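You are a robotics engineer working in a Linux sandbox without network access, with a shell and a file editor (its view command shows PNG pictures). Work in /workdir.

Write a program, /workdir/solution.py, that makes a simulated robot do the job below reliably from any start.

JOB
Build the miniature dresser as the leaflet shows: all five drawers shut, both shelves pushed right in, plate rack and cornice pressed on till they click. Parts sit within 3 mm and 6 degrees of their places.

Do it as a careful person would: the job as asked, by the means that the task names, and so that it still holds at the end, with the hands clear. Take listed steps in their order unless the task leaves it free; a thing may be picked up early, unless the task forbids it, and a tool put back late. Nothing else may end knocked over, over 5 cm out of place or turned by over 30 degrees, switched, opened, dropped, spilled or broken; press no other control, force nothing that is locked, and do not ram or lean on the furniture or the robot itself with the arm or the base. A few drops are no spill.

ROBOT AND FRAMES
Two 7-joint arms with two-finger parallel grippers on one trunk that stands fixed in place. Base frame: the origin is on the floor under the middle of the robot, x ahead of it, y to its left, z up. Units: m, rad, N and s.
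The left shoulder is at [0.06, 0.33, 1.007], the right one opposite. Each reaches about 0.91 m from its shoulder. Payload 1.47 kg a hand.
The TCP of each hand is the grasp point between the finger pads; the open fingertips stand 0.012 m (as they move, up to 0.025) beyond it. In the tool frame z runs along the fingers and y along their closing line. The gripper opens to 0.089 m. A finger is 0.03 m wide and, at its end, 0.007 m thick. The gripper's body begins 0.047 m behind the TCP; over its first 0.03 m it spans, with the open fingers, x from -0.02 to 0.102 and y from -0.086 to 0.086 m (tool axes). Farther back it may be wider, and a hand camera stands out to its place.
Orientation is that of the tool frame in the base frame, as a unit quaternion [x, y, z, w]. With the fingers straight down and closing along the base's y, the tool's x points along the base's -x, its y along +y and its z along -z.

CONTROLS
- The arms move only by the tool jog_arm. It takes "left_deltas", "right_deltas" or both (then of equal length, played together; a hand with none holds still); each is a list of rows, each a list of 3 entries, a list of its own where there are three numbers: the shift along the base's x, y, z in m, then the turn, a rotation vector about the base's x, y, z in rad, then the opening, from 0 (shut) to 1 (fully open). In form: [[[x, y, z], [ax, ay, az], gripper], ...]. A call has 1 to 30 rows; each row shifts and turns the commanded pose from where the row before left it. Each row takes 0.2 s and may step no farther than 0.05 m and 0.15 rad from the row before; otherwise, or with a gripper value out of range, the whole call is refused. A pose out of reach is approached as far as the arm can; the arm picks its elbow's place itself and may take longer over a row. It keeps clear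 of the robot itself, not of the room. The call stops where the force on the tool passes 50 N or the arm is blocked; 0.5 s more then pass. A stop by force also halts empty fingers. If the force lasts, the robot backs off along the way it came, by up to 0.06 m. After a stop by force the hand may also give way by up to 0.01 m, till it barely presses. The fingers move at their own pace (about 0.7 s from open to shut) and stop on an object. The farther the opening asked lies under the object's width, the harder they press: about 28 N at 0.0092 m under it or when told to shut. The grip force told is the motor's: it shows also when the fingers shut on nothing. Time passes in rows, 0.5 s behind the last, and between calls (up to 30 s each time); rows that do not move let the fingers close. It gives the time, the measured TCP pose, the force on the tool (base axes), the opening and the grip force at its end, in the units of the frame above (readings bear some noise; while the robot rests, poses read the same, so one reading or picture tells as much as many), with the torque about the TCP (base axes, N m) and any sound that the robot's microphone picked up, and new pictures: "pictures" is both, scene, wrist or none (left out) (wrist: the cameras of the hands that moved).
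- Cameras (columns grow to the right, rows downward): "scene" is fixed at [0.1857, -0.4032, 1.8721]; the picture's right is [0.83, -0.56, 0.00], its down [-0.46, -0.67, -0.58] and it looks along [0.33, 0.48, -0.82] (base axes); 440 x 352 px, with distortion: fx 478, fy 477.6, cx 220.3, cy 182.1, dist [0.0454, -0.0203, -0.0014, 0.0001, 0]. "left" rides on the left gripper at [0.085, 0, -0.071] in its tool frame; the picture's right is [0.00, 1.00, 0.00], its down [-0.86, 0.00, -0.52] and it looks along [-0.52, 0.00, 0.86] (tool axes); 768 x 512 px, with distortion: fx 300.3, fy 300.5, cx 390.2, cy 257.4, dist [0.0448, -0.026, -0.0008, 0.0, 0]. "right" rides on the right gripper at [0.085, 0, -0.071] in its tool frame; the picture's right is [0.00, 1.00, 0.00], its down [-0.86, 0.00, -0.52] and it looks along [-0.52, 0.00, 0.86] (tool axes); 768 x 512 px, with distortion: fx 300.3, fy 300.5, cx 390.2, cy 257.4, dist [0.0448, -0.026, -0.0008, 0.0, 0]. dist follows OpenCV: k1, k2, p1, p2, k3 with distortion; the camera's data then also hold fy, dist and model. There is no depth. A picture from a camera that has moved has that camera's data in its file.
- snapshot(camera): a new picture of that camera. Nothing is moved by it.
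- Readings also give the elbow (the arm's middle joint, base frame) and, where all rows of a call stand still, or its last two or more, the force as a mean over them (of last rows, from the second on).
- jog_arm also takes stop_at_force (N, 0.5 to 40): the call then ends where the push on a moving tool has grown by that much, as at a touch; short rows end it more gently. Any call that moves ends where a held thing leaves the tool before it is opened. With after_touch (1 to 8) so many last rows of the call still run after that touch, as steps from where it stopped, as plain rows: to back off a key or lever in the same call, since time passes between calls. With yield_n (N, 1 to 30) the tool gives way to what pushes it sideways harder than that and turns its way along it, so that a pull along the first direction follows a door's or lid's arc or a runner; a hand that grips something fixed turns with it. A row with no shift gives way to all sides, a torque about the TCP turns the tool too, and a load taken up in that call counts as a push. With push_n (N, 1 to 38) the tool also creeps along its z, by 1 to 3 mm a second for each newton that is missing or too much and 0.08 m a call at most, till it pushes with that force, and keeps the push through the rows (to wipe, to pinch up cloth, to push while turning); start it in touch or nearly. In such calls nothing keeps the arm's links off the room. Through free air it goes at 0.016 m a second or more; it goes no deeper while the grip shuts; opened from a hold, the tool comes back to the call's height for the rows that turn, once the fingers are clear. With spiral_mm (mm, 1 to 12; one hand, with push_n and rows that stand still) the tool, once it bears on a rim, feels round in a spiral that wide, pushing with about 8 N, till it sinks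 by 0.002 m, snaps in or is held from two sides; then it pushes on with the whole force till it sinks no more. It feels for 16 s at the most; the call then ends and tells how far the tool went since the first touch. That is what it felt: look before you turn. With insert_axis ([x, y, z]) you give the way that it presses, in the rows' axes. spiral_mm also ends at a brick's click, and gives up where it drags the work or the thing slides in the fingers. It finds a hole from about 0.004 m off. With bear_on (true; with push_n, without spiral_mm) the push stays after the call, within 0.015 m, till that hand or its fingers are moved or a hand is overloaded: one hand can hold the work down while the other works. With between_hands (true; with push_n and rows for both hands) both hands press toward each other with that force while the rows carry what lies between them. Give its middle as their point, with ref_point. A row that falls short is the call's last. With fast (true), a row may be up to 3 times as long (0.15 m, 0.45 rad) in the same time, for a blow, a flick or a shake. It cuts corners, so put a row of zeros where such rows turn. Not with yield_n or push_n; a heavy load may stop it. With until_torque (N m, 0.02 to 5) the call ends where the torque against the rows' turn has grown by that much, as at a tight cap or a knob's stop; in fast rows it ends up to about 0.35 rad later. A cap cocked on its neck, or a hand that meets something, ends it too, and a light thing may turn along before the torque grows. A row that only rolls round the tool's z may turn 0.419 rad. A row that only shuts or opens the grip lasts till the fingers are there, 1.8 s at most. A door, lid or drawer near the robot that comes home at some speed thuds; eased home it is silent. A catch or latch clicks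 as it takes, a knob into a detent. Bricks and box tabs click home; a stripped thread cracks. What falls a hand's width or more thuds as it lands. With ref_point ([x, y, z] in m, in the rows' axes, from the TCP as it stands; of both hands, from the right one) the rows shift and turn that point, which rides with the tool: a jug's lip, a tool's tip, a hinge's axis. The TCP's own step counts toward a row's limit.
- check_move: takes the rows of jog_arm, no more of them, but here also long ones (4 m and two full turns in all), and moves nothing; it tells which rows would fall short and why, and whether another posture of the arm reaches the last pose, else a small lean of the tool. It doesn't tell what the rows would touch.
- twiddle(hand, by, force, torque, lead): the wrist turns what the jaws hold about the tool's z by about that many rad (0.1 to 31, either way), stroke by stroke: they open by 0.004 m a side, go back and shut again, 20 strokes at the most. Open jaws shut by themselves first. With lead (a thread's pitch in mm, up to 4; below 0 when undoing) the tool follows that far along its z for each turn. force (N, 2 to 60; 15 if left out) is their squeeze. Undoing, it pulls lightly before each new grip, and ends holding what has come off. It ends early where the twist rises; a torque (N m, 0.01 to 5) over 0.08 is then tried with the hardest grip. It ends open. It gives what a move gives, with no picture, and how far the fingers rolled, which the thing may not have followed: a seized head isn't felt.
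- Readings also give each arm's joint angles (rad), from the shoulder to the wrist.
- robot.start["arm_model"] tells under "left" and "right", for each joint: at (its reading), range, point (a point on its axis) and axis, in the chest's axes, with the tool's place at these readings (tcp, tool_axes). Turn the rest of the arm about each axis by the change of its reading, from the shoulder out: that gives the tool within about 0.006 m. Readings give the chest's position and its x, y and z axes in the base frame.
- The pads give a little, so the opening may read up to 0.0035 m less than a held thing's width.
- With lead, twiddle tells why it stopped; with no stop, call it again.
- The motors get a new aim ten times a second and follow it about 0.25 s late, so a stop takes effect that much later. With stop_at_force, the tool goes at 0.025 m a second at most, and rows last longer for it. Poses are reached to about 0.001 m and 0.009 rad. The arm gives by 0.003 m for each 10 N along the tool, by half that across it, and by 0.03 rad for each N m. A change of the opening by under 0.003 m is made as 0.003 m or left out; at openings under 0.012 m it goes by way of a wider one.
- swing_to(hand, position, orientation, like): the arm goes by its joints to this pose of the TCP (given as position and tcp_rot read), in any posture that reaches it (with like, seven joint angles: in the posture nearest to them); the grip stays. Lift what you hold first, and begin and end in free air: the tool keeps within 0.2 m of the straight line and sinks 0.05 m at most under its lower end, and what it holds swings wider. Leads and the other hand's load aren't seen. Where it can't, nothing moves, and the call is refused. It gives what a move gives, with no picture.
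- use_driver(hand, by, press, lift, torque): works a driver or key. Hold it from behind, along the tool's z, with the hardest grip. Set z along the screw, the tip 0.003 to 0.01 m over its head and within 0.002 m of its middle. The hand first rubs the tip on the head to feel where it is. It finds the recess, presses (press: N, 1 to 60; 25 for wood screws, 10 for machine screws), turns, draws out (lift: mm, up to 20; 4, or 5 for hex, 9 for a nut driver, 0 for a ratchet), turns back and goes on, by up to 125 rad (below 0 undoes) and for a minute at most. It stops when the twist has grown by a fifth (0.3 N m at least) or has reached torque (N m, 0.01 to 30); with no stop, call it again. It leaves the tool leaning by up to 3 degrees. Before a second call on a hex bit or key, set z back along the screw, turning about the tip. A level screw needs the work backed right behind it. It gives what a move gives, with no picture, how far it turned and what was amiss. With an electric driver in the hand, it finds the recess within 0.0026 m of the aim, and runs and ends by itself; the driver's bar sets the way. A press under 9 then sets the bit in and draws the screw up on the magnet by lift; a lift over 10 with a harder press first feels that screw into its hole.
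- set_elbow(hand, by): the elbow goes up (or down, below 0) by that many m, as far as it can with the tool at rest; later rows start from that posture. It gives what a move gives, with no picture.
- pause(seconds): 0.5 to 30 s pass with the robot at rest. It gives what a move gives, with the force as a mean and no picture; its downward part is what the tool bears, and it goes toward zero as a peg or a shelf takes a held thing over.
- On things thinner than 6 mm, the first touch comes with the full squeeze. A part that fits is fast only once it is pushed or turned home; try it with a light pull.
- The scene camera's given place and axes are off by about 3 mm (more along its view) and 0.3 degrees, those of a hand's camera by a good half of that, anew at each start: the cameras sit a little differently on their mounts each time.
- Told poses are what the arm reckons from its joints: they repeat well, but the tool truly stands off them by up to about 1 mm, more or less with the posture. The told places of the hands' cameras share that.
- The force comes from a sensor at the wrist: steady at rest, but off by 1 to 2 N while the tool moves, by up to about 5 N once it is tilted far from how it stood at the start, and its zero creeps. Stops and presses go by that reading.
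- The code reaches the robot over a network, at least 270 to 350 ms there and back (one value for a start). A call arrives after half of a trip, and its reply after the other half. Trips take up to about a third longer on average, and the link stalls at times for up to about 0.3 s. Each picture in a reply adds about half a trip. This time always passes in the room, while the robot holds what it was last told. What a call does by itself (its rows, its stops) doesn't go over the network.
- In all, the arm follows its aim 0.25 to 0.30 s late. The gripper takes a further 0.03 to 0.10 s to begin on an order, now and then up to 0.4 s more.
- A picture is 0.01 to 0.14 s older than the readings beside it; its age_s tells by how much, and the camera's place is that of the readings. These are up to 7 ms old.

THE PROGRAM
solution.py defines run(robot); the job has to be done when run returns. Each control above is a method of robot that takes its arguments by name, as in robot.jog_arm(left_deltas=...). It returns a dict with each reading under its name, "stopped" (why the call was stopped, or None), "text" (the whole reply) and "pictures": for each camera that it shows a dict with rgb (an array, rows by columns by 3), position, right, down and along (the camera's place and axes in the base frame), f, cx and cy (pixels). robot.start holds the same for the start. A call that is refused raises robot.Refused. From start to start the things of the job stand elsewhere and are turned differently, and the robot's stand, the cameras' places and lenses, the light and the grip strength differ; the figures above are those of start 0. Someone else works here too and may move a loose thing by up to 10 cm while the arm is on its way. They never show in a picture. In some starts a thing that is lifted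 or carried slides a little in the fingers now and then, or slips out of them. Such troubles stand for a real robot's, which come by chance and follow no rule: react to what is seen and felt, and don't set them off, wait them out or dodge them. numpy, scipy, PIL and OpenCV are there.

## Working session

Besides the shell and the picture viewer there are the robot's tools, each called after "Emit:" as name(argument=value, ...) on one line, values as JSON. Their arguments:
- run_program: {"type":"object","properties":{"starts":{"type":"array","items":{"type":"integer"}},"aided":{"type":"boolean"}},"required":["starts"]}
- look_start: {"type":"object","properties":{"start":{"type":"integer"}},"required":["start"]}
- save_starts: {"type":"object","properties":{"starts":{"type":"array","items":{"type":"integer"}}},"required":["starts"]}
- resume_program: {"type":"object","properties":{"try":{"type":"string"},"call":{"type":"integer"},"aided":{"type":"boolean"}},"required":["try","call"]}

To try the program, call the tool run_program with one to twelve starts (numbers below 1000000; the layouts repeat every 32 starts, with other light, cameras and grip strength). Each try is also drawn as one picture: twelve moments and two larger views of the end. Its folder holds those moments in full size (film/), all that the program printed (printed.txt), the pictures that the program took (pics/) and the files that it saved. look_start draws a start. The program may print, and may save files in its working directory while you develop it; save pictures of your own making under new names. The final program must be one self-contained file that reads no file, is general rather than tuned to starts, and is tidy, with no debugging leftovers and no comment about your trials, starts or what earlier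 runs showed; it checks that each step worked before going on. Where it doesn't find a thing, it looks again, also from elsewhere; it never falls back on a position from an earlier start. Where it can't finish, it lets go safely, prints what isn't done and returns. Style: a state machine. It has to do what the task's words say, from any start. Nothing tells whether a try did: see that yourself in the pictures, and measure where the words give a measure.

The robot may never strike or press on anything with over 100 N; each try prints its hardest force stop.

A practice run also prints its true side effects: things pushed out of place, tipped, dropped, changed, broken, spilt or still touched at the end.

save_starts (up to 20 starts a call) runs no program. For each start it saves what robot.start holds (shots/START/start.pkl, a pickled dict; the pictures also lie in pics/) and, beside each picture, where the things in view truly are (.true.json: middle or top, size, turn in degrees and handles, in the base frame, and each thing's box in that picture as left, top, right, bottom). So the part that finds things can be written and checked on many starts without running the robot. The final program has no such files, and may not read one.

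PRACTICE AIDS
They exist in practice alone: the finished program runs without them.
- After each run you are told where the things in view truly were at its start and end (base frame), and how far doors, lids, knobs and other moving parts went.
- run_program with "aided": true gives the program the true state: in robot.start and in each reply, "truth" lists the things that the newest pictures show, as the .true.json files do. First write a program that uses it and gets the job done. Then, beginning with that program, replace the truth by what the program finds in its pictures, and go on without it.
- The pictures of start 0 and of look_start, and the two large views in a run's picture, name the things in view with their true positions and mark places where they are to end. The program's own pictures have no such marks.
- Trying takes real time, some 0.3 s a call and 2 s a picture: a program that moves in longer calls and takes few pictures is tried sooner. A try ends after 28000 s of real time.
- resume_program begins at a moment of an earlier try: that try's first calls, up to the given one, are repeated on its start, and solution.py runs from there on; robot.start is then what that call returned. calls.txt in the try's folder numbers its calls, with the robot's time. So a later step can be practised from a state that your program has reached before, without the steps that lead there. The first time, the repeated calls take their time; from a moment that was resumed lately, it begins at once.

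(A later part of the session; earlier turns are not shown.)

```bash
cd /workdir; cat src/90_run.py src/85_handle.py
```

```text
# ---------------------------------------------------------------- the state machine

State = enum.Enum("State", "ORIENT SURVEY PLAN FETCH DELIVER SEAT CHECK REVIEW RECOVER GIVE_UP DONE")
# How far out of its slot a part may show: at a first look, at most, and once it has clicked.
HOME, NEARLY_HOME, LATCHED = 1.3 * MM, 2.2 * MM, 3.5 * MM


class Builder(Handler):
    """Each state is a method that does one step and gives the next state. Any trouble leads to RECOVER."""

    def __init__(self, robot):
        super().__init__(robot)
        self.part = self.slot = None
        self.searches, self.setbacks, self.reviewed = 0, 0, False
        self.steps, self.pushes = collections.Counter(), collections.Counter()

    def run(self):
        state = State.ORIENT
        while state is not State.DONE:
            self.steps[self.slot] += 1
            if self.steps[self.slot] > 90:
                state = State.GIVE_UP
            try:
                following = getattr(self, "on_" + state.name.lower())()
                self.setbacks *= state in (State.PLAN, State.RECOVER)
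                state = following
            except Trouble as trouble:
                print(f"{state.name}: {trouble}")
                state = State.DONE if state is State.GIVE_UP else State.RECOVER

    def on_orient(self):
        """Finds the table; if the first pictures don't show it, from a little aside."""
        if self.find_table(self.rig.robot.start["pictures"]):
            return State.SURVEY
        for step in (0.04, -0.08, 0.04):
            for hand in self.hands:
                self.jog(hand, [moved(hand.T, (0.02, step, 0))])
            pictures = {}
            for camera in ("scene", "left", "right"):
                self.rig.call("snapshot", camera=camera)
                pictures.update(self.rig.reply["pictures"])
            if self.find_table(pictures):
                return State.SURVEY
        return State.GIVE_UP

    def on_survey(self):
        """Looks for the missing parts: first where they were last, then all over the table."""
        if self.gone:
            self.searches = min(self.searches, 2)
            self.look_around(self.gone.pop())
        else:
            self.searches += 1
            self.survey((0, 35, -35)[(self.searches - 1) % 3])
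        return State.PLAN

    def on_plan(self):
        """Turns to the leaflet's next slot, once everything is found and nothing is in hand."""
        self.slot = slot = next((slot for slot in SLOTS if slot not in self.done), None)
        self.part = next((part for part in self.parts if part.hand), None)
        if not any(self.missing(kind) for kind in KIT):
            self.searches, self.gone = 0, []
        elif self.gone or self.searches < 3:
            return State.SURVEY
        if not self.dresser:
            return State.GIVE_UP
        if slot is None:
            return State.REVIEW
        if self.part:
            return State.DELIVER
        if slot in self.fitted:
            return State.CHECK if self.stands() else State.FETCH
        return State.FETCH if any(part.kind is slot.kind for part in self.parts) else State.GIVE_UP

    def aims_for(self, part, site):
        """The aims that would finish with a part for now, or none if it only has to be put aside."""
        if part is self.dresser:
            return [] if self.blockers(ZONE.at(site)) else [self.table_aim(site)]
        ready = np.array_equal(site, self.dresser.T) and not set(self.blockers(ZONE.at(site))) - {part}
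        return self.slot_aims(self.slot) if ready and part.kind is self.slot.kind and self.slot not in self.fitted else []

    def move_for(self, part, site):
        """The best move of a part: to its aim, if need be by way of the other hand, else to a free place."""
        holds, aims = self.holds(part), self.aims_for(part, site)
        if not holds:
            return None
        move = aims and self.direct(part, holds, aims)
        if aims and not move and (part.kind not in DRAWERS or len(part.old_places) > 2):
            move = self.relayed(part, holds, aims)
        if move:
            return move
        if aims and part is not self.dresser and not self.reachable_slot(part, aims):
            self.bad_sites.append(self.dresser.T)
        spots = self.spot_aims(part, site)
        moves = itertools.chain((self.direct(part, holds, [aim]) for aim in spots[:40]), (self.relayed(part, holds, [aim]) for aim in spots[:6]))
        return next(filter(None, moves), None)

    def reachable_slot(self, part, aims):
        drops = self.drops(part, aims, part.kind.grips)
        return any(self.reachable(hand, drops, [part]) for hand in self.hands)

    def on_fetch(self):
        """Takes up what is in the way, or the dresser if it has to move, or the part for the slot."""
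        site = self.site()
        wanted = [part for part in self.parts if part.kind is self.slot.kind]
        wanted.sort(key=lambda part: gap(part.T, site)[0] + 0.1 * len(part.failed_grips) - part.T[2, 2])
        crowd = [part for part in self.blockers(self.keep_clear) if part is not self.crowded]
        parts = crowd or self.blockers(ZONE.at(site)) or (wanted if np.array_equal(site, self.dresser.T) else [self.dresser])
        for self.part in parts:
            move = self.move_for(self.part, site)
            if move:
                if not self.take(self.part, move.pick):
                    return State.PLAN
                if self.part is self.crowded:
                    self.keep_clear, self.crowded = Blocks(), None
                return State.DELIVER
        self.clear_way_to(parts[0])
        return State.PLAN

    def on_deliver(self):
        """Takes the held part one step on: to the other hand, onto the table or into its slot."""
        part = self.part
        part.tries += 1
        self.check(self.holder(part))
        move = part.tries < 9 and self.move_for(part, self.site())
        if not move:
            self.put_down(part)
        elif move.meeting:
            self.hand_over(part, move)
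        elif not move.drop.aim.slot:
            self.set_down(part, move.drop)
        elif self.mount(part, move.drop):
            return State.SEAT if part.kind in DRAWERS else State.CHECK
        return State.PLAN

    def on_seat(self):
        slot = self.slot
        self.pushes[slot] += 1
        if self.pushes[slot] > 7:
            return State.GIVE_UP
        if slot.pressed:
            self.press_again(slot)
        else:
            self.push_home(slot, slot.kind is SHELF or self.pushes[slot] > 2)
        return State.CHECK

    def on_check(self):
        """A part counts as in place when it shows right home. One that is to click must have done so, or withstood firm presses."""
        slot = self.slot
        for sides in ((-40, 40), (0,)):
            view = self.view_slot(slot, sides)
            out = self.gauge(slot, view)
            if out is not None:
                break
        if slot in self.clicked and (out is None or out < LATCHED or self.pushes[slot] > 1):
            out = 0.0
        self.fit(slot, out)
        if out is None:
            self.gone.append((self.dresser.T @ slot.out(slot.free))[:3, 3])
            raise Trouble(f"the {slot.name} isn't in its place")
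        silent = slot.pressed and slot not in self.clicked and self.pushes[slot] < 2
        if silent or out > (NEARLY_HOME if self.reviewed or self.pushes[slot] > 1 else HOME):
            return State.SEAT
        for other in [other for other in self.fitted if other not in self.done]:
            if other is slot or (self.reviewed and not other.pressed and (self.gauge(other, view) or 1) < HOME):
                self.fit(other, 0.0)
                self.done.add(other)
        for memory in (self.ghosts, *(hand.shunned for hand in self.hands)):
            memory.clear()
        return State.PLAN

    def on_review(self):
        """Has every slot checked once more, and then clears the hands."""
        if not self.reviewed:
            self.reviewed = True
            self.done.clear()
            return State.PLAN
        for hand in self.hands:
            self.park(hand)
        print("The dresser is built.")
        return State.DONE

    def on_recover(self):
        """Backs the hands out of tight places; after several troubles in a row, well away."""
        self.setbacks += 1
        for part in self.parts:
            part.tries += 2 * bool(part.hand)
        for hand in reversed(list(self.ways_out)):
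            self.leave(hand)
        for hand in self.parking if self.setbacks > 2 else ():
            if hand.T[2, 3] < TABLE_TOP + 0.25:
                self.jog(hand, [moved(hand.T, EZ * 0.03)], 0.008)
            with contextlib.suppress(Blocked):
                self.park(hand)
        return State.PLAN if self.bench else State.GIVE_UP

    def on_give_up(self):
        print("Not done:", ", ".join(slot.name for slot in SLOTS if slot not in self.done) or "clearing the hands")
        for hand in reversed(list(self.ways_out)):
            with contextlib.suppress(Trouble):
                self.leave(hand)
        for hand in self.parking:
            with contextlib.suppress(Trouble):
                if self.load(hand):
                    self.put_down(self.load(hand))
                self.park(hand)
        return State.DONE


def run(robot):
    Builder(robot).run()


# ---------------------------------------------------------------- handling parts

GUARD, BEAR, PRESS, FIRM_PRESS = 14, 9, 26, 35
# How far the arm gives for each newton, and how much of that it gives outward when it presses down.
GIVE, OUTWARD = 0.55 * MM, 0.3
# How far aside of its way a part is led in at each attempt. A drawer also goes in a little high, to clear the rail under it.
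ATTEMPTS, OVER_RAIL = np.array([0, 0, 0.8, -0.8]) * MM, 1.1 * MM


class Handler(Chooser):
    """Carries out the chosen moves, and checks each by sight and by feel.

    A step that finds things lying otherwise than believed does nothing more and returns False, to be chosen anew.
    """

    def __init__(self, robot):
        super().__init__(robot)
        self.ways_out, self.bearing, self.clicked = {}, {}, set()

    def enter(self, hand, T, way_out):
        """Moves gently into a tight place, and notes the way out of it and the opening for that."""
        self.ways_out[hand] = way_out, hand.asked
        self.jog(hand, [T], 0.005, stop_at_force=GUARD)

    def relax(self, hand):
        """Takes the strain off an arm that presses on something."""
        for _ in range(2):
            if not near(hand.aim, hand.T, 1.5, 1):
                self.jog(hand, [hand.T], 0.006)

    def leave(self, hand):
        self.bearing.pop(hand, None)
        if hand in self.ways_out:
            self.relax(hand)
            way_out, opening = self.ways_out.pop(hand)
            if opening > hand.asked and not self.load(hand):
                self.rig.grip(hand, opening)
            self.jog(hand, way_out, 0.008)

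    def close(self, hand, least, most, name):
        """Closes the fingers, which must then hold something of such a width."""
        self.rig.grip(hand, 0)
        if not max(least - 3 * MM, least / 2) < hand.width < most + 3 * MM:
            raise Trouble(f"the {hand.name} hand didn't get hold of the {name}")

    def let_go(self, hand, part, opening):
        self.relax(hand)
        part.T, part.hand, part.tries = self.where(part), None, 0
        self.ways_out[hand] = [hand.T @ shift(z=-BACK)], opening
        self.leave(hand)

    def bear(self, hand, force):
        """Presses down step by step, keeping the tool over its spot, until it reads this force or something clicks."""
        spot, clicks = hand.T[:3, 3], self.rig.clicks
        down = OUTWARD * unit((hand.arm.shoulder - spot) * (1, 1, 0)) - EZ
        for _ in range(8):
            missing, aside = force - hand.force[2], (spot - hand.T[:3, 3]) * (1, 1, 0)
            if (missing < 2 and np.linalg.norm(aside) < 1.2 * MM) or spot[2] - hand.T[2, 3] > 0.014 or self.rig.clicks > clicks:
                break
            self.jog(hand, [moved(hand.aim, aside + down * GIVE * min(missing, 11))], 0.003)

    def keep_down(self):
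        """Has a hand that holds the dresser bear on it; any stop of the other hand takes its push off."""
        for hand, force in self.bearing.items():
            self.bear(hand, force)

    def refresh(self, part, view):
        """Fits a lying part and its neighbours to a view. Tells whether the part is nearly as it was believed."""
        believed = part.T
        self.notice(view, [part])
        if not self.track(part, view):
            self.ghosts.append((part.plain, part.T))
            self.lose(part)
            raise Trouble(f"the {part.kind.name} isn't where it was")
        self.weigh_facing(part, [view])
        self.settle(part)
        for other in self.others(part):
            close = not other.hand and other.kind.bulk.at(other.T).distance(apply(part.T, part.shape.corners())).min() < 0.05
            if close and view.shows(apply(other.T, other.shape.corners()), [part]).mean() > 0.6 and self.track(other, view):
                self.settle(other)
        return near(believed, part.T, 6, 6)

    def inspect(self, part, view):
        """Fits a held part to a view. Tells whether it is nearly as it was believed."""
        believed = part.T
        self.notice(view)
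        if not self.track(part, view):
            raise Trouble(f"the {part.kind.name} doesn't show in the {part.hand} hand")
        self.weigh_facing(part, [view])
        return near(believed, part.T, 4, 5)

    def study(self, part):
        """Takes a close, low look at a lying part, from one end or the other."""
        side = heading(part.T[:, 1] + part.T[:, 2]) / DEG + (30, 150, -60)[part.looks % 3]
        part.looks += 1
        distance = 0.14 + part.shape.half.max()
        view = self.look(apply(part.T, part.shape.corners()), sights(side, 30, distance) + sights(side + 180, 30, distance), [part])
        if view:
            self.refresh(part, view)

    def take(self, part, pick):
        """Grips a lying part and lifts it."""
        hand, believed = pick.hand, part.T
        self.begin(hand, pick.way, pick.opening)
        if not self.refresh(part, self.snap(hand)):
            return False
        if part.facing < DECIDED and part.looks < 3:
            self.study(part)
            return False
        approach, tool, *carried = (part.T @ inv(believed) @ T for T in pick.tools)
        others = self.room + self.blocks_of([part])
        part.failed_grips.append(pick.slant)
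        if hand_room(others, np.array([tool, tool, blend(approach, tool, 0.5)]), np.array([pick.width, pick.opening, pick.opening])).min() < 0.3 * MM:
            return False
        self.jog(hand, [approach, blend(approach, tool, 0.4)], 0.01)
        self.enter(hand, moved(tool, -EZ * pick.sink), [approach])
        self.close(hand, pick.grip.width, pick.width, part.kind.name)
        part.old_places.append(part.T)
        part.T, part.hand, part.pinched = inv(pick.grip.T), hand.name, pick.grip.width
        self.ways_out[hand] = carried[-1:], pick.opening
        self.jog(hand, carried, 0.006)
        del self.ways_out[hand]
        self.rig.grip(hand, 0)
        self.check(hand)
        self.inspect(part, self.snap(hand))
        part.failed_grips.pop()
        return True

    def hand_over(self, part, move):
        giver, taker, meeting = move.pick.hand, move.drop.hand, move.meeting
        self.travel(giver, meeting.giving)
        believed = part.T
        if not self.inspect(part, self.snap(giver)):
            return False
        self.begin(taker, meeting.taking, move.opening)
        self.check(giver)
        self.inspect(part, self.snap(taker))
        if not near(believed, part.T, 7, 7):
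            return False
        tool = self.where(part) @ move.drop.grip.T
        self.jog(taker, [tool @ shift(z=-BACK), tool @ shift(z=-0.6 * BACK)], 0.01)
        self.enter(taker, tool, [tool @ shift(z=-BACK)])
        self.close(taker, move.width, move.width, part.kind.name)
        del self.ways_out[taker]
        self.ways_out[giver] = [giver.T @ shift(z=-BACK)], part.pinched + WIDER[1]
        part.T, part.hand, part.pinched = inv(move.drop.grip.T), taker.name, move.width
        self.leave(giver)
        self.check(taker)
        self.inspect(part, self.snap(taker))
        return True

    def set_down(self, part, drop):
        hand, (hover, T) = drop.hand, drop.aim.poses
        self.travel(hand, drop.way)
        if not self.inspect(part, self.snap(hand)) or self.gone:
            return False
        self.jog(hand, [hover @ inv(part.T), moved(T, EZ * 0.012) @ inv(part.T)], 0.01)
        self.enter(hand, moved(T, -EZ * 0.7 * MM) @ inv(part.T), [hover @ inv(part.T)])
        self.let_go(hand, part, drop.opening)
        self.refresh(part, self.snap(hand))
        return True

    def put_down(self, part):
        """Lets go of a held part just over the table, however it then lies."""
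        hand, way = self.holder(part), self.dump(part)
        if way:
            with contextlib.suppress(Blocked):
                self.travel(hand, way)
        lowest = min(apply(self.where(part), part.kind.corners)[:, 2].min(), hand.T[2, 3] - tip(0) - 2 * MM)
        self.touch(hand, moved(hand.T, EZ * (self.bench.T[2, 3] + 1 * MM - lowest)), 6, 0.005)
        self.let_go(hand, part, part.pinched + WIDER[1])
        self.lose(part)

    def slot_sights(self, slot, sides=(-40, 40), slope=25):
        ahead = heading(self.dresser.T[:, 1]) / DEG
        return [sight for side in sides for sight in sights(ahead + side, slope, 0.16 + slot.kind.shape.half[0], 20)]

    def watch(self, hand, part, drop):
        """Brings a hand to where it sees a part go into its slot. Tells whether it did."""
        slot = drop.aim.slot
        points = np.vstack([apply(self.dresser.T @ slot.out(out), slot.nose) for out in (STAND_OFF[slot.kind] * MM, slot.free + 2 * MM)])
        return bool(self.arrive(lambda: self.vantage(hand, points, self.slot_sights(slot), [part], self.taken_by(drop),
                                                     hand_shape(drop.width).at(drop.tools[1]))))

    def spot_dresser(self, view):
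        if not self.dresser or not self.track(self.dresser, view, may_tilt=False):
            if self.dresser:
                self.lose(self.dresser)
            raise Trouble("the dresser isn't where it was")

    def close_in(self, touch):
        """Brings the fingertips to just before a spot on the dresser. Gives the tool's pose at that spot."""
        self.spot_dresser(self.snap(touch.hand))
        if not near(touch.frame, self.dresser.T, 9, 5):
            self.settle(self.dresser)
            raise Trouble("the dresser has moved")
        hover, start, end = (self.dresser.T @ inv(touch.frame) @ T for T in touch.tools)
        self.enter(touch.hand, start, [start, hover])
        return end

    def lay_on(self, touch):
        """Brings a hand onto the dresser's top, and grips that if the touch has a width."""
        self.jog(touch.hand, [self.close_in(touch)], 0.004, stop_at_force=GUARD)
        if touch.width:
            self.close(touch.hand, touch.width, touch.width, "dresser")

    def hold_down(self, slot, work):
        """Has the other hand hold the dresser, so that it neither slides nor tips. Tells whether it does."""
        brace = self.arrive(lambda: self.brace(slot, work))
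        if brace:
            self.lay_on(brace)
            self.bearing[brace.hand] = brace.hand.force[2] + (BEAR / 2 if brace.width else BEAR)
            self.keep_down()
        return bool(brace)

    def measure(self, part, watcher=None):
        """Fits a held part and the dresser together in new pictures.

        A part that is pressed on hides the dresser from its own hand's camera, and a shelf is half hidden from the watcher's.
        So the watcher's view is tied to the other by the one that both show well.
        """
        hand, dresser = self.holder(part), self.dresser
        views = [self.snap(hand)]
        self.check(hand)
        self.inspect(part, views[0])
        view = watcher and self.snap(watcher)
        if view and part.kind in (RACK, CORNICE) and self.tie(view, part):
            self.spot_dresser(view)
            views.append(view)
        else:
            self.spot_dresser(views[0])
            if view and self.tie(view, dresser) and self.track(part, view):
                views.append(view)
        self.weigh_facing(part, views[1:])
        refine([part, dresser], views, [self.leeway(part, 1.5, 1.5), self.leeway(dresser, 1, 1)], self.parts, wobble=0.6 * MM)

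    def tool_for(self, part, slot, out, aside=0.0):
        """The tool's pose that puts a held part so far out of its slot, and so far over or behind its way."""
        return self.dresser.T @ moved(slot.out(out), np.cross(EX, slot.way) * aside) @ inv(part.T)

    def line_up(self, part, slot, watcher):
        for _ in range(5):
            T = self.tool_for(part, slot, STAND_OFF[slot.kind] * MM)
            if not near(T, self.holder(part).T, 60, 12):
                break
            self.jog(self.holder(part), [T], 0.006)
            self.measure(part, watcher)
            _, aside, angle = self.misfit(part, slot)
            if aside < 1.5 * MM and angle < 1.2 * DEG:
                return
        raise Trouble(f"the {slot.name} can't be lined up")

    def lead_in(self, part, drop, watcher, aside):
        """Leads a part that is lined up into its slot. Tells whether it went in; if not, it is drawn back."""
        hand, slot = drop.hand, drop.aim.slot
        self.ways_out[hand] = [self.tool_for(part, slot, STAND_OFF[slot.kind] * MM)], drop.opening
        self.jog(hand, [self.tool_for(part, slot, slot.free + 3 * MM, aside)], 0.003)
        self.touch(hand, self.tool_for(part, slot, slot.free - 5 * MM, aside), 10 if self.bearing else 6)
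        self.keep_down()
        self.measure(part, watcher)
        out, off, angle = self.misfit(part, slot)
        went_in = out < slot.free - 2.5 * MM and off < 3 * MM and angle < 5 * DEG
        if went_in and not slot.pressed:
            if self.touch(hand, moved(hand.aim, self.dresser.T[:3, :3] @ slot.way * (out - drop.aim.left)), GUARD, 0.003):
                self.keep_down()
                self.measure(part, watcher)
                went_in = self.misfit(part, slot)[0] < drop.aim.left + 7 * MM
        if not went_in:
            self.leave(hand)
        return went_in

    def mount(self, part, drop):
        """Brings a held part into its slot and lets it go, while the other hand holds the dresser or watches."""
        hand, slot, helper = drop.hand, drop.aim.slot, self.rig.other(drop.hand)
        self.travel(hand, drop.way)
        drop.way = self.planner(hand, skip=[part]).best(drop.tools, hand.q) or drop.way
        watcher = helper if slot.pressed and self.watch(helper, part, drop) else None
        self.measure(part, watcher)
        if self.gone or not near(self.tool_for(part, slot, STAND_OFF[slot.kind] * MM), drop.tools[1], 8, 5):
            return False
        if not slot.pressed and self.hold_down(slot, drop):
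            watcher = helper if slot.kind is SHELF else None
        elif not slot.pressed and self.watch(helper, part, drop):
            watcher = helper
        clicks = self.rig.clicks
        for aside in ATTEMPTS + OVER_RAIL * (part.kind in DRAWERS):
            self.line_up(part, slot, watcher)
            try:
                if self.lead_in(part, drop, watcher, aside):
                    break
            except Trouble:
                if part not in self.parts:
                    self.fit(slot, slot.free / 2)
                raise
        else:
            part.facing = 0
            raise Trouble(f"the {slot.name} doesn't go in")
        if slot.pressed:
            self.press(hand, slot, PRESS, clicks)
        self.parts.remove(part)
        self.fit(slot, drop.aim.left)
        self.let_go(hand, part, drop.opening)
        self.leave(helper)
        self.settle(self.dresser)
        return True

    def press(self, hand, slot, force, clicks):
        """Presses a part on until there have been more than so many clicks, with this force at most."""
        if self.rig.clicks == clicks:
            self.bear(hand, hand.force[2] + force)
        if self.rig.clicks > clicks:
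            self.clicked.add(slot)

    def press_again(self, slot):
        """Presses with the fingertips on top, where they can't slide down as a grip may."""
        touch = self.arrive(lambda: self.on_top(self.hands, gripping=False))
        if not touch:
            raise Trouble(f"the {slot.name} can't be reached for a press")
        clicks = self.rig.clicks
        self.lay_on(touch)
        self.press(touch.hand, slot, FIRM_PRESS, clicks)
        self.leave(touch.hand)

    def push_home(self, slot, braced):
        push = self.arrive(lambda: self.push(slot, self.hands))
        if not push:
            raise Trouble(f"the {slot.name} can't be reached for a push")
        if braced:
            self.hold_down(slot, push)
        self.touch(push.hand, moved(self.close_in(push), self.dresser.T[:3, :3] @ slot.way * (2 + 2 * braced) * MM), GUARD, 0.003)
        self.fit(slot, 0.0)
        self.leave(push.hand)
        self.leave(self.rig.other(push.hand))

    def gauge(self, slot, view):
        """How far out of its slot a view shows a part, or None if it doesn't show there."""
        rest = Part(assembled({other: out for other, out in self.fitted.items() if other is not slot}), self.dresser.T)
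        others, outs = [rest, *self.others(self.dresser)], np.arange(-1 * MM, slot.free, 1.5 * MM)
        trials = [Part(slot.kind, rest.T @ slot.out(out)) for out in outs]
        part = trials[np.argmax([support(trial, [view], others, 1.5) for trial in trials] - np.abs(outs - self.fitted[slot]))]
        play = spread(np.where(slot.way != 0, 2, 0.3), (0.5, 1, 0.3) if slot.pressed else (0.5, 0.3, 1))
        refine([part, rest], [view], [play, self.leeway(self.dresser, 1, 1)], others)
        votes = colour_votes(part, view, others)
        if rating(part, [view], others) < SEEN or votes.sum() < 0:
            return None
        return ((apply(slot.seat, slot.nose) - apply(inv(rest.T) @ part.T, slot.nose)) @ slot.way).max()

    def view_slot(self, slot, sides):
        """A picture of a slot; of the cornice a level one, as it hides its seam from above."""
        ways = self.slot_sights(slot, sides, 0 if slot.kind is CORNICE else 25)
        view = self.look(apply(self.dresser.T @ slot.seat, slot.kind.shape.corners()), ways, [self.dresser])
        if not view:
            raise Trouble(f"the {slot.name} can't be looked at")
        self.notice(view, [self.dresser])
        self.spot_dresser(view)
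        return view
```

```bash
cd /workdir; cat src/75_see.py src/70_work.py
```

```text
# ---------------------------------------------------------------- looking

SEEN, SURE, CERTAIN = 0.72, 0.95, 1.1
DECIDED = 120
# Where a survey looks, on the table from its front left corner, and with which heading in degrees.
SURVEY = [(0.16, -0.13, 25), (0.12, -0.27, -45), (0.14, -0.4, 30), (0.13, -0.57, -45),
          (0.13, -0.5, 55), (0.3, -0.64, 10), (0.14, -0.74, 20)]
WORK_AREA = np.array([(0, -0.98, 0), (0.5, 0, 0)])


def sights(azimuth, slope, distance, leeway=40):
    """Ways to look at something, costing more the further they are from the given one (degrees and m)."""
    return [((azimuth + aside) * DEG, (slope + steeper) * DEG, distance * longer, abs(aside) / 30 + abs(steeper) / 15 + 4 * (longer - 1))
            for aside in range(-leeway, leeway + 1, 20) for steeper in (-10, 0, 10, 20) for longer in (1, 1.15, 1.35)]


def lays(kind):
    """How a part may lie, in stages from the usual to the odd.

    Each comes with a rating that makes the stage needless, and with how many wrong places are worth trying.
    """
    def tilted(rest, angle, azimuth):
        T = turn(level(azimuth * DEG) * angle * DEG) @ rest
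        return moved(T, -EZ * apply(T, kind.corners)[:, 2].min())

    def raised(rests, *heights):
        return [moved(rest, EZ * (TABLE_TOP + height * MM)) for rest in rests for height in heights]
    yield np.inf, 5, raised(kind.rests[:1], *{SHELF: (0, 13), RACK: (0, 6)}.get(kind, (0,)))
    yield SURE, 5, raised(kind.rests[1:], 0, 4)
    yield SEEN + 0.06, 10, raised(kind.rests[:1], 4, 9, 13, 20, 26, 70) + raised(kind.rests[1:], 9, 13, 70)
    for angle in (20, 10, 30):
        yield SEEN + 0.06, 24, raised([tilted(rest, angle, azimuth) for rest in kind.rests for azimuth in range(0, 360, 45)], 2)


def assembled(fitted):
    """The base with the parts of some slots, each so far out."""
    return functools.reduce(lambda kind, slot: kind.joined(slot.kind, slot.out(fitted[slot])), fitted, BASE)


class Observer(Mover):
    """Finds the table and the parts, and keeps track of them.

    Fitted tells for each slot that has its part how far out that is. Done are the slots that have been checked.
    """

    def __init__(self, robot):
        super().__init__(robot)
        self.fitted, self.done, self.ghosts = {}, set(), []

    @property
    def dresser(self):
        return next((part for part in self.parts if part.plain is BASE), None)

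    def fit(self, slot, out):
        """Takes the part of a slot as riding with the base, so far out; with None, as not being there."""
        self.fitted[slot] = out
        if out is None:
            del self.fitted[slot]
        if self.dresser:
            self.dresser.kind = assembled(self.fitted)
            self.dresser.shape = self.dresser.kind.shape

    def lose(self, part):
        if part is self.dresser:
            self.done.clear()
        super().lose(part)

    def missing(self, kind):
        return KIT[kind] - sum(part.plain is kind for part in self.parts) - sum(slot.kind is kind for slot in self.fitted)

    def others(self, part):
        return [other for other in self.parts if other is not part]

    def snap(self, hand):
        view = self.rig.snap(hand)
        found = table_tint(view, self.bench.T)
        hand.tints += [] if found is None else [found]
        view.table = np.median(hand.tints or [(-0.3, 0.06)], 0)
        return view

    def look(self, points, ways, skip=()):
        """A picture of the points by the best placed empty hand, or None if none gets there."""
        def choose():
            found = (self.vantage(hand, np.array(points), ways, skip) for hand in self.hands if not self.load(hand))
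            return min(filter(None, found), key=lambda option: option.cost, default=None)
        option = self.arrive(choose)
        return option and self.snap(option.hand)

    def find_table(self, pictures):
        """Finds the table in one picture of each camera. Tells whether it did."""
        if not all([self.rig.calibrate(hand, pictures[hand.name]) for hand in self.hands]):
            return False
        views = [self.rig.view_of(pictures[hand.name], hand) for hand in self.hands] + [self.rig.view_of(pictures["scene"])]
        relief = Relief(views, (0.55, -0.3), (0.95, 0.1), 0.72, 4 * MM)
        score, T = relief.candidates(BENCH.shape, moved(BENCH.rests[0], EZ * (TABLE_TOP - 0.028)), np.arange(-6, 7) * 0.5 * DEG, 1)[0]
        bench = Thing(BENCH.shape, T)
        refine([bench], views, [spread((5, 5, 1), (0, 0, 0.4))], wobble=2 * MM, reaches=(5, 4, 3, 2))
        if score > 0.4:
            self.furnish(bench.T, bench.T @ LEAFLET_NEAR)
        return score > 0.4

    def survey(self, aside):
        """Looks over the whole work area, with all headings turned aside by so many degrees."""
        self.unknown = Blocks.of((0, 450, -950, 0, 0, 115 if self.missing(RACK) else 72)).at(self.bench.T)
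        self.unknown += LEAFLET.blocks.at(self.leaflet.T, 0.03)
        try:
            views = [self.look(apply(self.bench.T, [(x, y, 0.01)]), sights(azimuth + aside, 60, 0.29)) for x, y, azimuth in SURVEY]
        finally:
            self.unknown = Blocks()
        views = list(filter(None, views))
        if len(views) < 3:
            raise Trouble("the table can't be looked over")
        refine([self.bench], views, [spread((5, 5, 0.5), (0, 0, 0.4))], self.parts, wobble=1 * MM, reaches=(8, 5, 3, 2))
        search(self.leaflet, views, spread((45, 35, 0), (0, 0, 7)), self.parts, 6000)
        refine([self.leaflet], views, [spread((5, 5, 0), (0, 0, 1))], self.parts, wobble=1 * MM)
        self.furnish(self.bench.T, self.leaflet.T)
        for view in views:
            self.notice(view)
        self.find(views, *apply(self.bench.T, WORK_AREA))
        self.gone.clear()

    def look_around(self, spot):
        """Looks for missing parts near where one was last."""
        spot = np.append(spot[:2], TABLE_TOP)
        self.unknown = Blocks([(pose(spot), (0.17, 0.17, 0.06), 0.0)])
        try:
            views = list(filter(None, [self.look([spot], sights(azimuth, 60, 0.27)) for azimuth in (40, -40)]))
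        finally:
            self.unknown = Blocks()
        if views:
            self.find(views, spot - 0.17, spot + 0.17, 3)

    def nearest(self, part, views, count=4):
        points = apply(part.T, part.shape.corners())
        merits = [view.shows(points).mean() ** 2 / np.linalg.norm(view.camera[:3, 3] - points.mean(0)) for view in views]
        return [views[i] for i in np.argsort(merits)[::-1][:count] if merits[i] > 0]

    def clashes(self, part, others):
        """Whether a part would lie in another, in a fixture, off the table or where a closer look found nothing."""
        inside = apply(part.T, part.kind.balls[0])
        taken = sum((other.kind.bulk.at(self.where(other)) for other in others), self.fixtures)
        return ((taken.distance(inside).min(1) < -0.5 * MM).mean() > 0.2 or not self.over_table(inside.mean(0), 0)
                or any(kind is part.plain and near(T, part.T, 4, 6) for kind, T in self.ghosts))

    def find(self, views, low, high, stages=None):
        """Adds the missing parts that the views show between two corners."""
        relief, judged = Relief(views, low, high, 0.09), {kind: [] for kind in KIT}
        kinds = {kind: assembled(self.fitted) if kind is BASE else kind for kind in KIT}
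        for stage in list(zip(*(lays(kind) for kind in kinds.values())))[:stages]:
            for plain, (enough, tries, rests) in zip(KIT, stage):
                best = self.best_apart(judged)
                own = [score for score, part in best if part.plain is plain]
                if len(own) < self.missing(plain) or min(own, default=np.inf) < enough:
                    sure = [part for score, part in best if score > SURE or part.shape.half[0] > kinds[plain].shape.half[0]]
                    judged[plain] += self.judge(relief, plain, kinds[plain], rests, tries, self.parts + sure)
        found = [part for _, part in self.best_apart(judged)]
        self.parts += found
        for part in found:
            close = self.nearest(part, views)
            self.weigh_facing(part, close)
            refine([part], close, [lying(part, 1, 1)], self.others(part), wobble=0.7 * MM)
            self.settle(part)

    def judge(self, relief, plain, kind, rests, tries, known):
        """Fits the likeliest places of a kind of part, and rates each. A drawer's plain sides fit too easily, and count for less."""
        yaws = np.arange(0, 360, 3 if kind.shape.half[0] > 0.04 else 6) * DEG
        places = sorted((item for rest in rests for item in relief.candidates(kind.shape, rest, yaws, 8)), key=lambda item: -item[0])
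        parts = (Part(kind, T) for score, T in places if score > 0.35)
        judged = []
        for part in itertools.islice((part for part in parts if not self.clashes(part, known)), self.missing(plain) + tries):
            part.plain, close = plain, self.nearest(part, relief.views)
            if close:
                search(part, close, lying(part, 3, (5, 5, 3)), known, 600)
                if kind.shape.half[0] > 0.05:
                    slide(part, close, known)
                pair = [part, part.at(part.T @ part.twin)]
                for one in pair:
                    refine([one], close, [lying(one, (3, 3, 2), (2, 2, 3))], known, wobble=0.7 * MM)
                handicap = 0.14 * (plain in DRAWERS and part.T[2, 2] < 0.7)
                judged.append(max(((rating(one, close, known) - handicap, one) for one in pair), key=lambda item: item[0]))
        return judged

    def best_apart(self, judged):
        """The best rated of the judged parts that can all be there together."""
        chosen = []
        for score, part in sorted(itertools.chain(*judged.values()), key=lambda item: -item[0]):
            wanted = sum(other.plain is part.plain for _, other in chosen) < self.missing(part.plain)
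            if score > SEEN and wanted and not self.clashes(part, self.parts + [other for _, other in chosen]):
                chosen.append((score, part))
        return chosen

    def squared(self, part):
        """A part's pose when levelled on the bare table or, if held, squared with the pads; None if it is far from that."""
        if part.hand:
            closing = part.T[:3, np.abs(part.T[1, :3]).argmax()]
            square = turn(np.cross(closing * np.sign(closing[1]), EY)) @ part.T
            return square if near(square, part.T, 5, 2.5) else None
        rest = max(part.kind.rests, key=lambda rest: rest[2, :3] @ part.T[2, :3])
        square = upright(*apply(part.T, part.shape.centre)[:2], self.bench.T[2, 3], heading((part.T @ inv(rest))[:, 0])) @ rest
        standing = part.plain is BASE and rest is part.kind.rests[0]
        if standing:
            square[:2, 3] = part.T[:2, 3]
        off = np.abs(apply(square, part.kind.corners) - apply(part.T, part.kind.corners))[:, 2].max()
        return square if off < (9 if standing else 3) * MM else None

    def settle(self, part):
        square = self.squared(part)
        part.T = part.T if square is None else square

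    def leeway(self, part, mm, degrees):
        """The spreads of a part that may have slid and turned so far on the table or between the pads. The dresser may rock."""
        if self.squared(part) is None:
            return spread(mm, degrees)
        if part.hand:
            return lying(part, (mm, 0.7, mm), (0.15, degrees, 0.15))
        tilt = 0.7 if part.plain is BASE else 0.1
        return lying(part, (mm, mm, 1.0), (tilt, tilt, degrees))

    def weigh_facing(self, part, views):
        """Counts the views' votes on which way round a part is, and turns it if they tell against it."""
        by_knob = part.kind in DRAWERS and part.twin[1, 1] < 0
        if by_knob or part.facing < 3 * DECIDED:
            votes = knob_votes if by_knob else facing_votes
            part.facing = min(3 * DECIDED, part.facing + sum(votes(part, part.twin, view, self.others(part)) for view in views))
        if part.facing < 0:
            part.T, part.facing = part.T @ part.twin, -part.facing

    def track(self, part, view, may_tilt=True):
        """Fits a known part to a view, searching ever wider as long as that rates clearly better. Tells whether it is there."""
        others, margin = self.others(part), 0.08 if part.hand else 0.03
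        best, found = SEEN - 0.05 - margin, None
        reaches = [self.leeway(part, 1.5, 1), self.leeway(part, 3.5, 3), self.leeway(part, 12, 12)] + [spread(6, 8)] * may_tilt
        for reach, tries in zip(reaches, (0, 1200, 4000, 4000)):
            trial = part.at(part.T)
            if tries or part.plain is BASE:
                self.settle(trial)
            if tries:
                search(trial, [view], reach, others, tries)
            if tries and part.plain in (SHELF, CORNICE):
                refine([trial], [view], [reach / 1.5], others, reaches=(3, 2))
                slide(trial, [view], others)
            refine([trial], [view], [reach / 1.5], others)
            score = rating(trial, [view], others)
            if score > best + margin:
                best, found = score, trial.T
            if best > CERTAIN + 0.05 * (not tries):
                break
        part.T = part.T if found is None else found
        return found is not None

    def tie(self, view, part):
        """Moves a view's camera, which may be off by a few mm, so that it shows a part where that is believed.

        Tells whether it then does.
        """
        seen, others = part.at(part.T), self.others(part)
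        search(seen, [view], spread(4, 0.3), others, 2000)
        refine([seen], [view], [spread(3, 0.3)], others)
        shown = rating(seen, [view], others) > SEEN
        if shown:
            view.camera = part.pose_in(view) @ inv(seen.pose_in(view)) @ view.camera
        return shown

    def notice(self, view, skip=()):
        """Forgets the lying parts that a view should show and doesn't."""
        for part in [part for part in self.parts if not part.hand and part not in skip]:
            votes = colour_votes(part, view, self.parts)
            in_sight = len(votes) > 300 and view.shows(apply(part.T, part.shape.corners())).mean() > 0.7
            if in_sight and votes.mean() < -0.45 and support(part, [view], self.parts, 2.0) < 0.35:
                self.lose(part)


# ---------------------------------------------------------------- moving about

class Part(Thing):
    """A part as it is believed to lie. Facing sums up the votes against its being the other way round."""

    def __init__(self, kind, T):
        super().__init__(kind.shape, T)
        self.kind = self.plain = kind
        self.facing, self.looks, self.pinched, self.tries = 0.0, 0, 0.0, 0
        self.failed_grips, self.old_places = [], []
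        self.twin = turned_about(np.eye(4), kind.middle, np.eye(3)[np.abs(T[2, :3]).argmax()] * np.pi)


class Mover:
    """Knows where things are and moves the hands among them."""

    def __init__(self, robot):
        self.rig = Rig(robot)
        self.hands = self.rig.hands
        self.parts, self.parking, self.gone = [], {}, []
        self.bench = self.leaflet = None
        self.fixtures = self.room = self.unknown = Blocks()

    def furnish(self, bench, leaflet):
        self.bench, self.leaflet = Part(BENCH, bench), Part(LEAFLET, leaflet)
        self.fixtures = (HOLDERS + SURROUNDINGS).at(bench) + LEAFLET.blocks.at(leaflet, 3 * MM)
        self.room = STAND + BENCH.blocks.at(bench) + self.fixtures
        for hand, side in zip(self.hands, (1, -1)):
            if hand not in self.parking:
                planner = Planner(hand, self.room, OPEN)
                spots = [pose((0.36, y * side, 1.12), axes(-EZ, level(yaw * DEG))) for y in (0.3, 0.25) for yaw in range(0, 360, 45)]
                self.parking[hand] = min(filter(None, (planner.best([T]) for T in spots)), key=lambda way: way.cost).first

    def holder(self, part):
        return next((hand for hand in self.hands if hand.name == part.hand), None)

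    def load(self, hand):
        return next((part for part in self.parts if part.hand == hand.name), None)

    def where(self, part):
        return self.holder(part).T @ part.T if part.hand else part.T

    def lose(self, part):
        """Forgets a part, but keeps in mind where to look for it first."""
        self.gone.append(apply(self.where(part), part.shape.centre))
        self.parts.remove(part)

    def blocks_of(self, skip=()):
        return sum((part.kind.blocks.at(self.where(part)) for part in self.parts if part not in skip), Blocks())

    def planner(self, hand, width=None, skip=(), mate=None, loaded=True):
        """A planner for this hand. The other arm counts as the given blocks, else as parked unless it holds something."""
        other, load = self.rig.other(hand), self.load(hand)
        if mate is None:
            mate = other.blocks() if self.load(other) not in (None, *skip) else other.blocks(self.parking[other], OPEN)
        obstacles = self.room + self.unknown + self.blocks_of([load, *skip]) + mate
        return Planner(hand, obstacles, hand.width if width is None else width, load if loaded else None)

    def over_table(self, points, inset):
        spot = apply(inv(self.bench.T), points)
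        return ((spot > BENCH.shape.low + inset) & (spot < BENCH.shape.high - inset))[..., :2].all(-1)

    def check(self, hand, stopped=None):
        """Raises a trouble if the hand has lost its load or was stopped."""
        load = self.load(hand)
        if load and hand.width < max(0.35 * load.pinched, load.pinched - 12 * MM):
            self.lose(load)
            raise Trouble(f"the {load.kind.name} has slipped out of the {hand.name} hand")
        if stopped:
            raise Trouble(f"the {hand.name} arm was stopped ({stopped[:100]})")

    def jog(self, hand, poses, pace=0.015, **options):
        """Moves a tool through poses. An empty hand that is stopped only because it comes off something goes on."""
        stopped = self.rig.jog(hand, poses, pace, **options)
        if stopped and "left the tool" in stopped and not self.load(hand):
            stopped = self.rig.jog(hand, poses[-1:], pace, **options)
        self.check(hand, stopped)

    def touch(self, hand, T, force, pace=0.002):
        """Moves slowly toward a pose until the force has grown by so much. Tells whether it has."""
        stopped = self.rig.jog(hand, [T], pace, stop_at_force=force)
        self.check(hand)
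        return bool(stopped)

    def make_way(self, hand, way):
        """Parks the other arm if it is empty and too near a way of this one."""
        mate = self.rig.other(hand)
        beside = Planner(hand, mate.blocks(), hand.width, self.load(hand))
        ahead = np.linspace(way.first, way.last, 4)
        if min(beside.arm_gap(ahead).min() + 0.01, beside.hand_gap(hand.arm.frames(ahead)[3]).min()) < 0.015:
            self.park(mate)

    def park(self, hand):
        if not self.load(hand) and joint_distance(hand.q, self.parking[hand]) > 0.3:
            planner = self.planner(hand, mate=self.rig.other(hand).blocks())
            self.swing_along(hand, planner.route(self.parking[hand]), self.parking[hand])

    def swing_along(self, hand, route, goal, T=None):
        """Swings an arm through postures to a goal. A posture that it doesn't get to is shunned for a while."""
        q = goal
        try:
            if route is None:
                raise Blocked(f"the {hand.name} arm has no free way")
            for q in route:
                self.check(hand, self.rig.swing(hand, q, T if q is route[-1] else None))
        except Blocked:
            hand.shunned.append(q)
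            raise

    def glide(self, hand, tools):
        """Takes the hand to the first of the tool poses in straight moves, as low as it can. Tells whether it did."""
        planner = self.planner(hand, mate=self.rig.other(hand).blocks())
        start, end = hand.T, tools[0]
        margin = min(0.012, planner.hand_gap([start, end]).min() - 1 * MM)
        other_way = turn(EZ * np.pi) if np.abs(rotvec(end @ inv(start))[2]) > 1.5 else None
        for rise, detour in itertools.product((0.0, 0.025, 0.05, 0.09, 0.14), (False, True)):
            if detour and other_way is None:
                continue
            top = max(start[2, 3], end[2, 3]) + rise
            A, B = (moved(T, EZ * (top - T[2, 3])) for T in (start, end))
            half = blend(A, B, 0.5)
            path = [A, pose(half[:3, 3], (other_way @ half)[:3, :3]) if detour else half, B, end]
            if planner.hand_gap(between([start, *path], 0.008, 0.06)).min() > margin and planner.follows([start, *path, *tools], 1.5):
                self.jog(hand, path, 0.025)
                return planner.follows([hand.T, *tools])
        return False

    def travel(self, hand, way):
        """Brings the hand to where a way begins. What it holds stays low and over the table if it can."""
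        mate, load = self.rig.other(hand), self.load(hand)
        self.make_way(hand, way)
        if (load or joint_distance(hand.q, way.first) < 0.35) and self.glide(hand, way.tools):
            return

        def kept_safe(tools):
            spot = placed(tools, apply(load.T, [load.shape.centre]))[:, 0]
            return self.over_table(spot, 0.03) & (spot[:, 2] < TABLE_TOP + 0.3)
        route = self.planner(hand, mate=mate.blocks()).route(way.first, load and kept_safe)
        if route is None:
            self.park(mate)
            planner = self.planner(hand, mate=mate.blocks())
            route = (load and planner.route(way.first, kept_safe)) or planner.route(way.first)
        self.swing_along(hand, route, way.first, way.tools[0])

    def begin(self, hand, way, opening):
        """Brings an empty hand to where a way begins, and opens it so far."""
        if opening < hand.asked - 0.5 * MM:
            self.rig.grip(hand, opening)
        self.travel(hand, way)
        if opening > hand.asked + 0.5 * MM:
            self.rig.grip(hand, opening)

    def arrive(self, choose):
        """Begins the option that choose gives, choosing anew if the arm is blocked. Gives that option, or None."""
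        for _ in range(3):
            option = choose()
            with contextlib.suppress(Blocked):
                if option:
                    self.begin(option.hand, option.way, option.opening)
                return option
        return None

    def vantage(self, hand, points, sights, skip, mate=None, screens=Blocks()):
        """The best option for a look at the points, or None. A sight is a heading, a downward slope, a distance and a cost."""
        planner, middle = self.planner(hand, OPEN, mate=mate), np.mean(points, 0)
        screens = screens + self.blocks_of(skip) + LEAFLET.blocks.at(self.leaflet.T)
        options = []
        for azimuth, slope, distance, cost in sights:
            ray = level(azimuth) * np.cos(slope) - EZ * np.sin(slope)
            eye = middle - ray * distance
            hidden = screens.hides(eye, points - 2 * MM * ray).mean()
            for roll in (0, 45, -45, 90, -90, 135, -135, 180):
                camera = pose(eye, axes(ray, level(azimuth) + EZ)) @ turn(EZ * roll * DEG) @ turn(-EX * 6 * DEG)
                options.append((cost + 8 * hidden + abs(roll) / 200, camera @ inv(hand.mount)))
        options.sort(key=lambda option: option[0])
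        room = planner.hand_gap([T for _, T in options])
        best = None
        for cost, T in [option for option, free in zip(options, room) if free > 0.02][:80]:
            if best and cost + 0.6 > best.cost:
                break
            way = planner.best([T])
            if way and (not best or cost + 0.4 * way.cost < best.cost):
                best = SimpleNamespace(hand=hand, way=way, opening=OPEN, cost=cost + 0.4 * way.cost)
        return best
```

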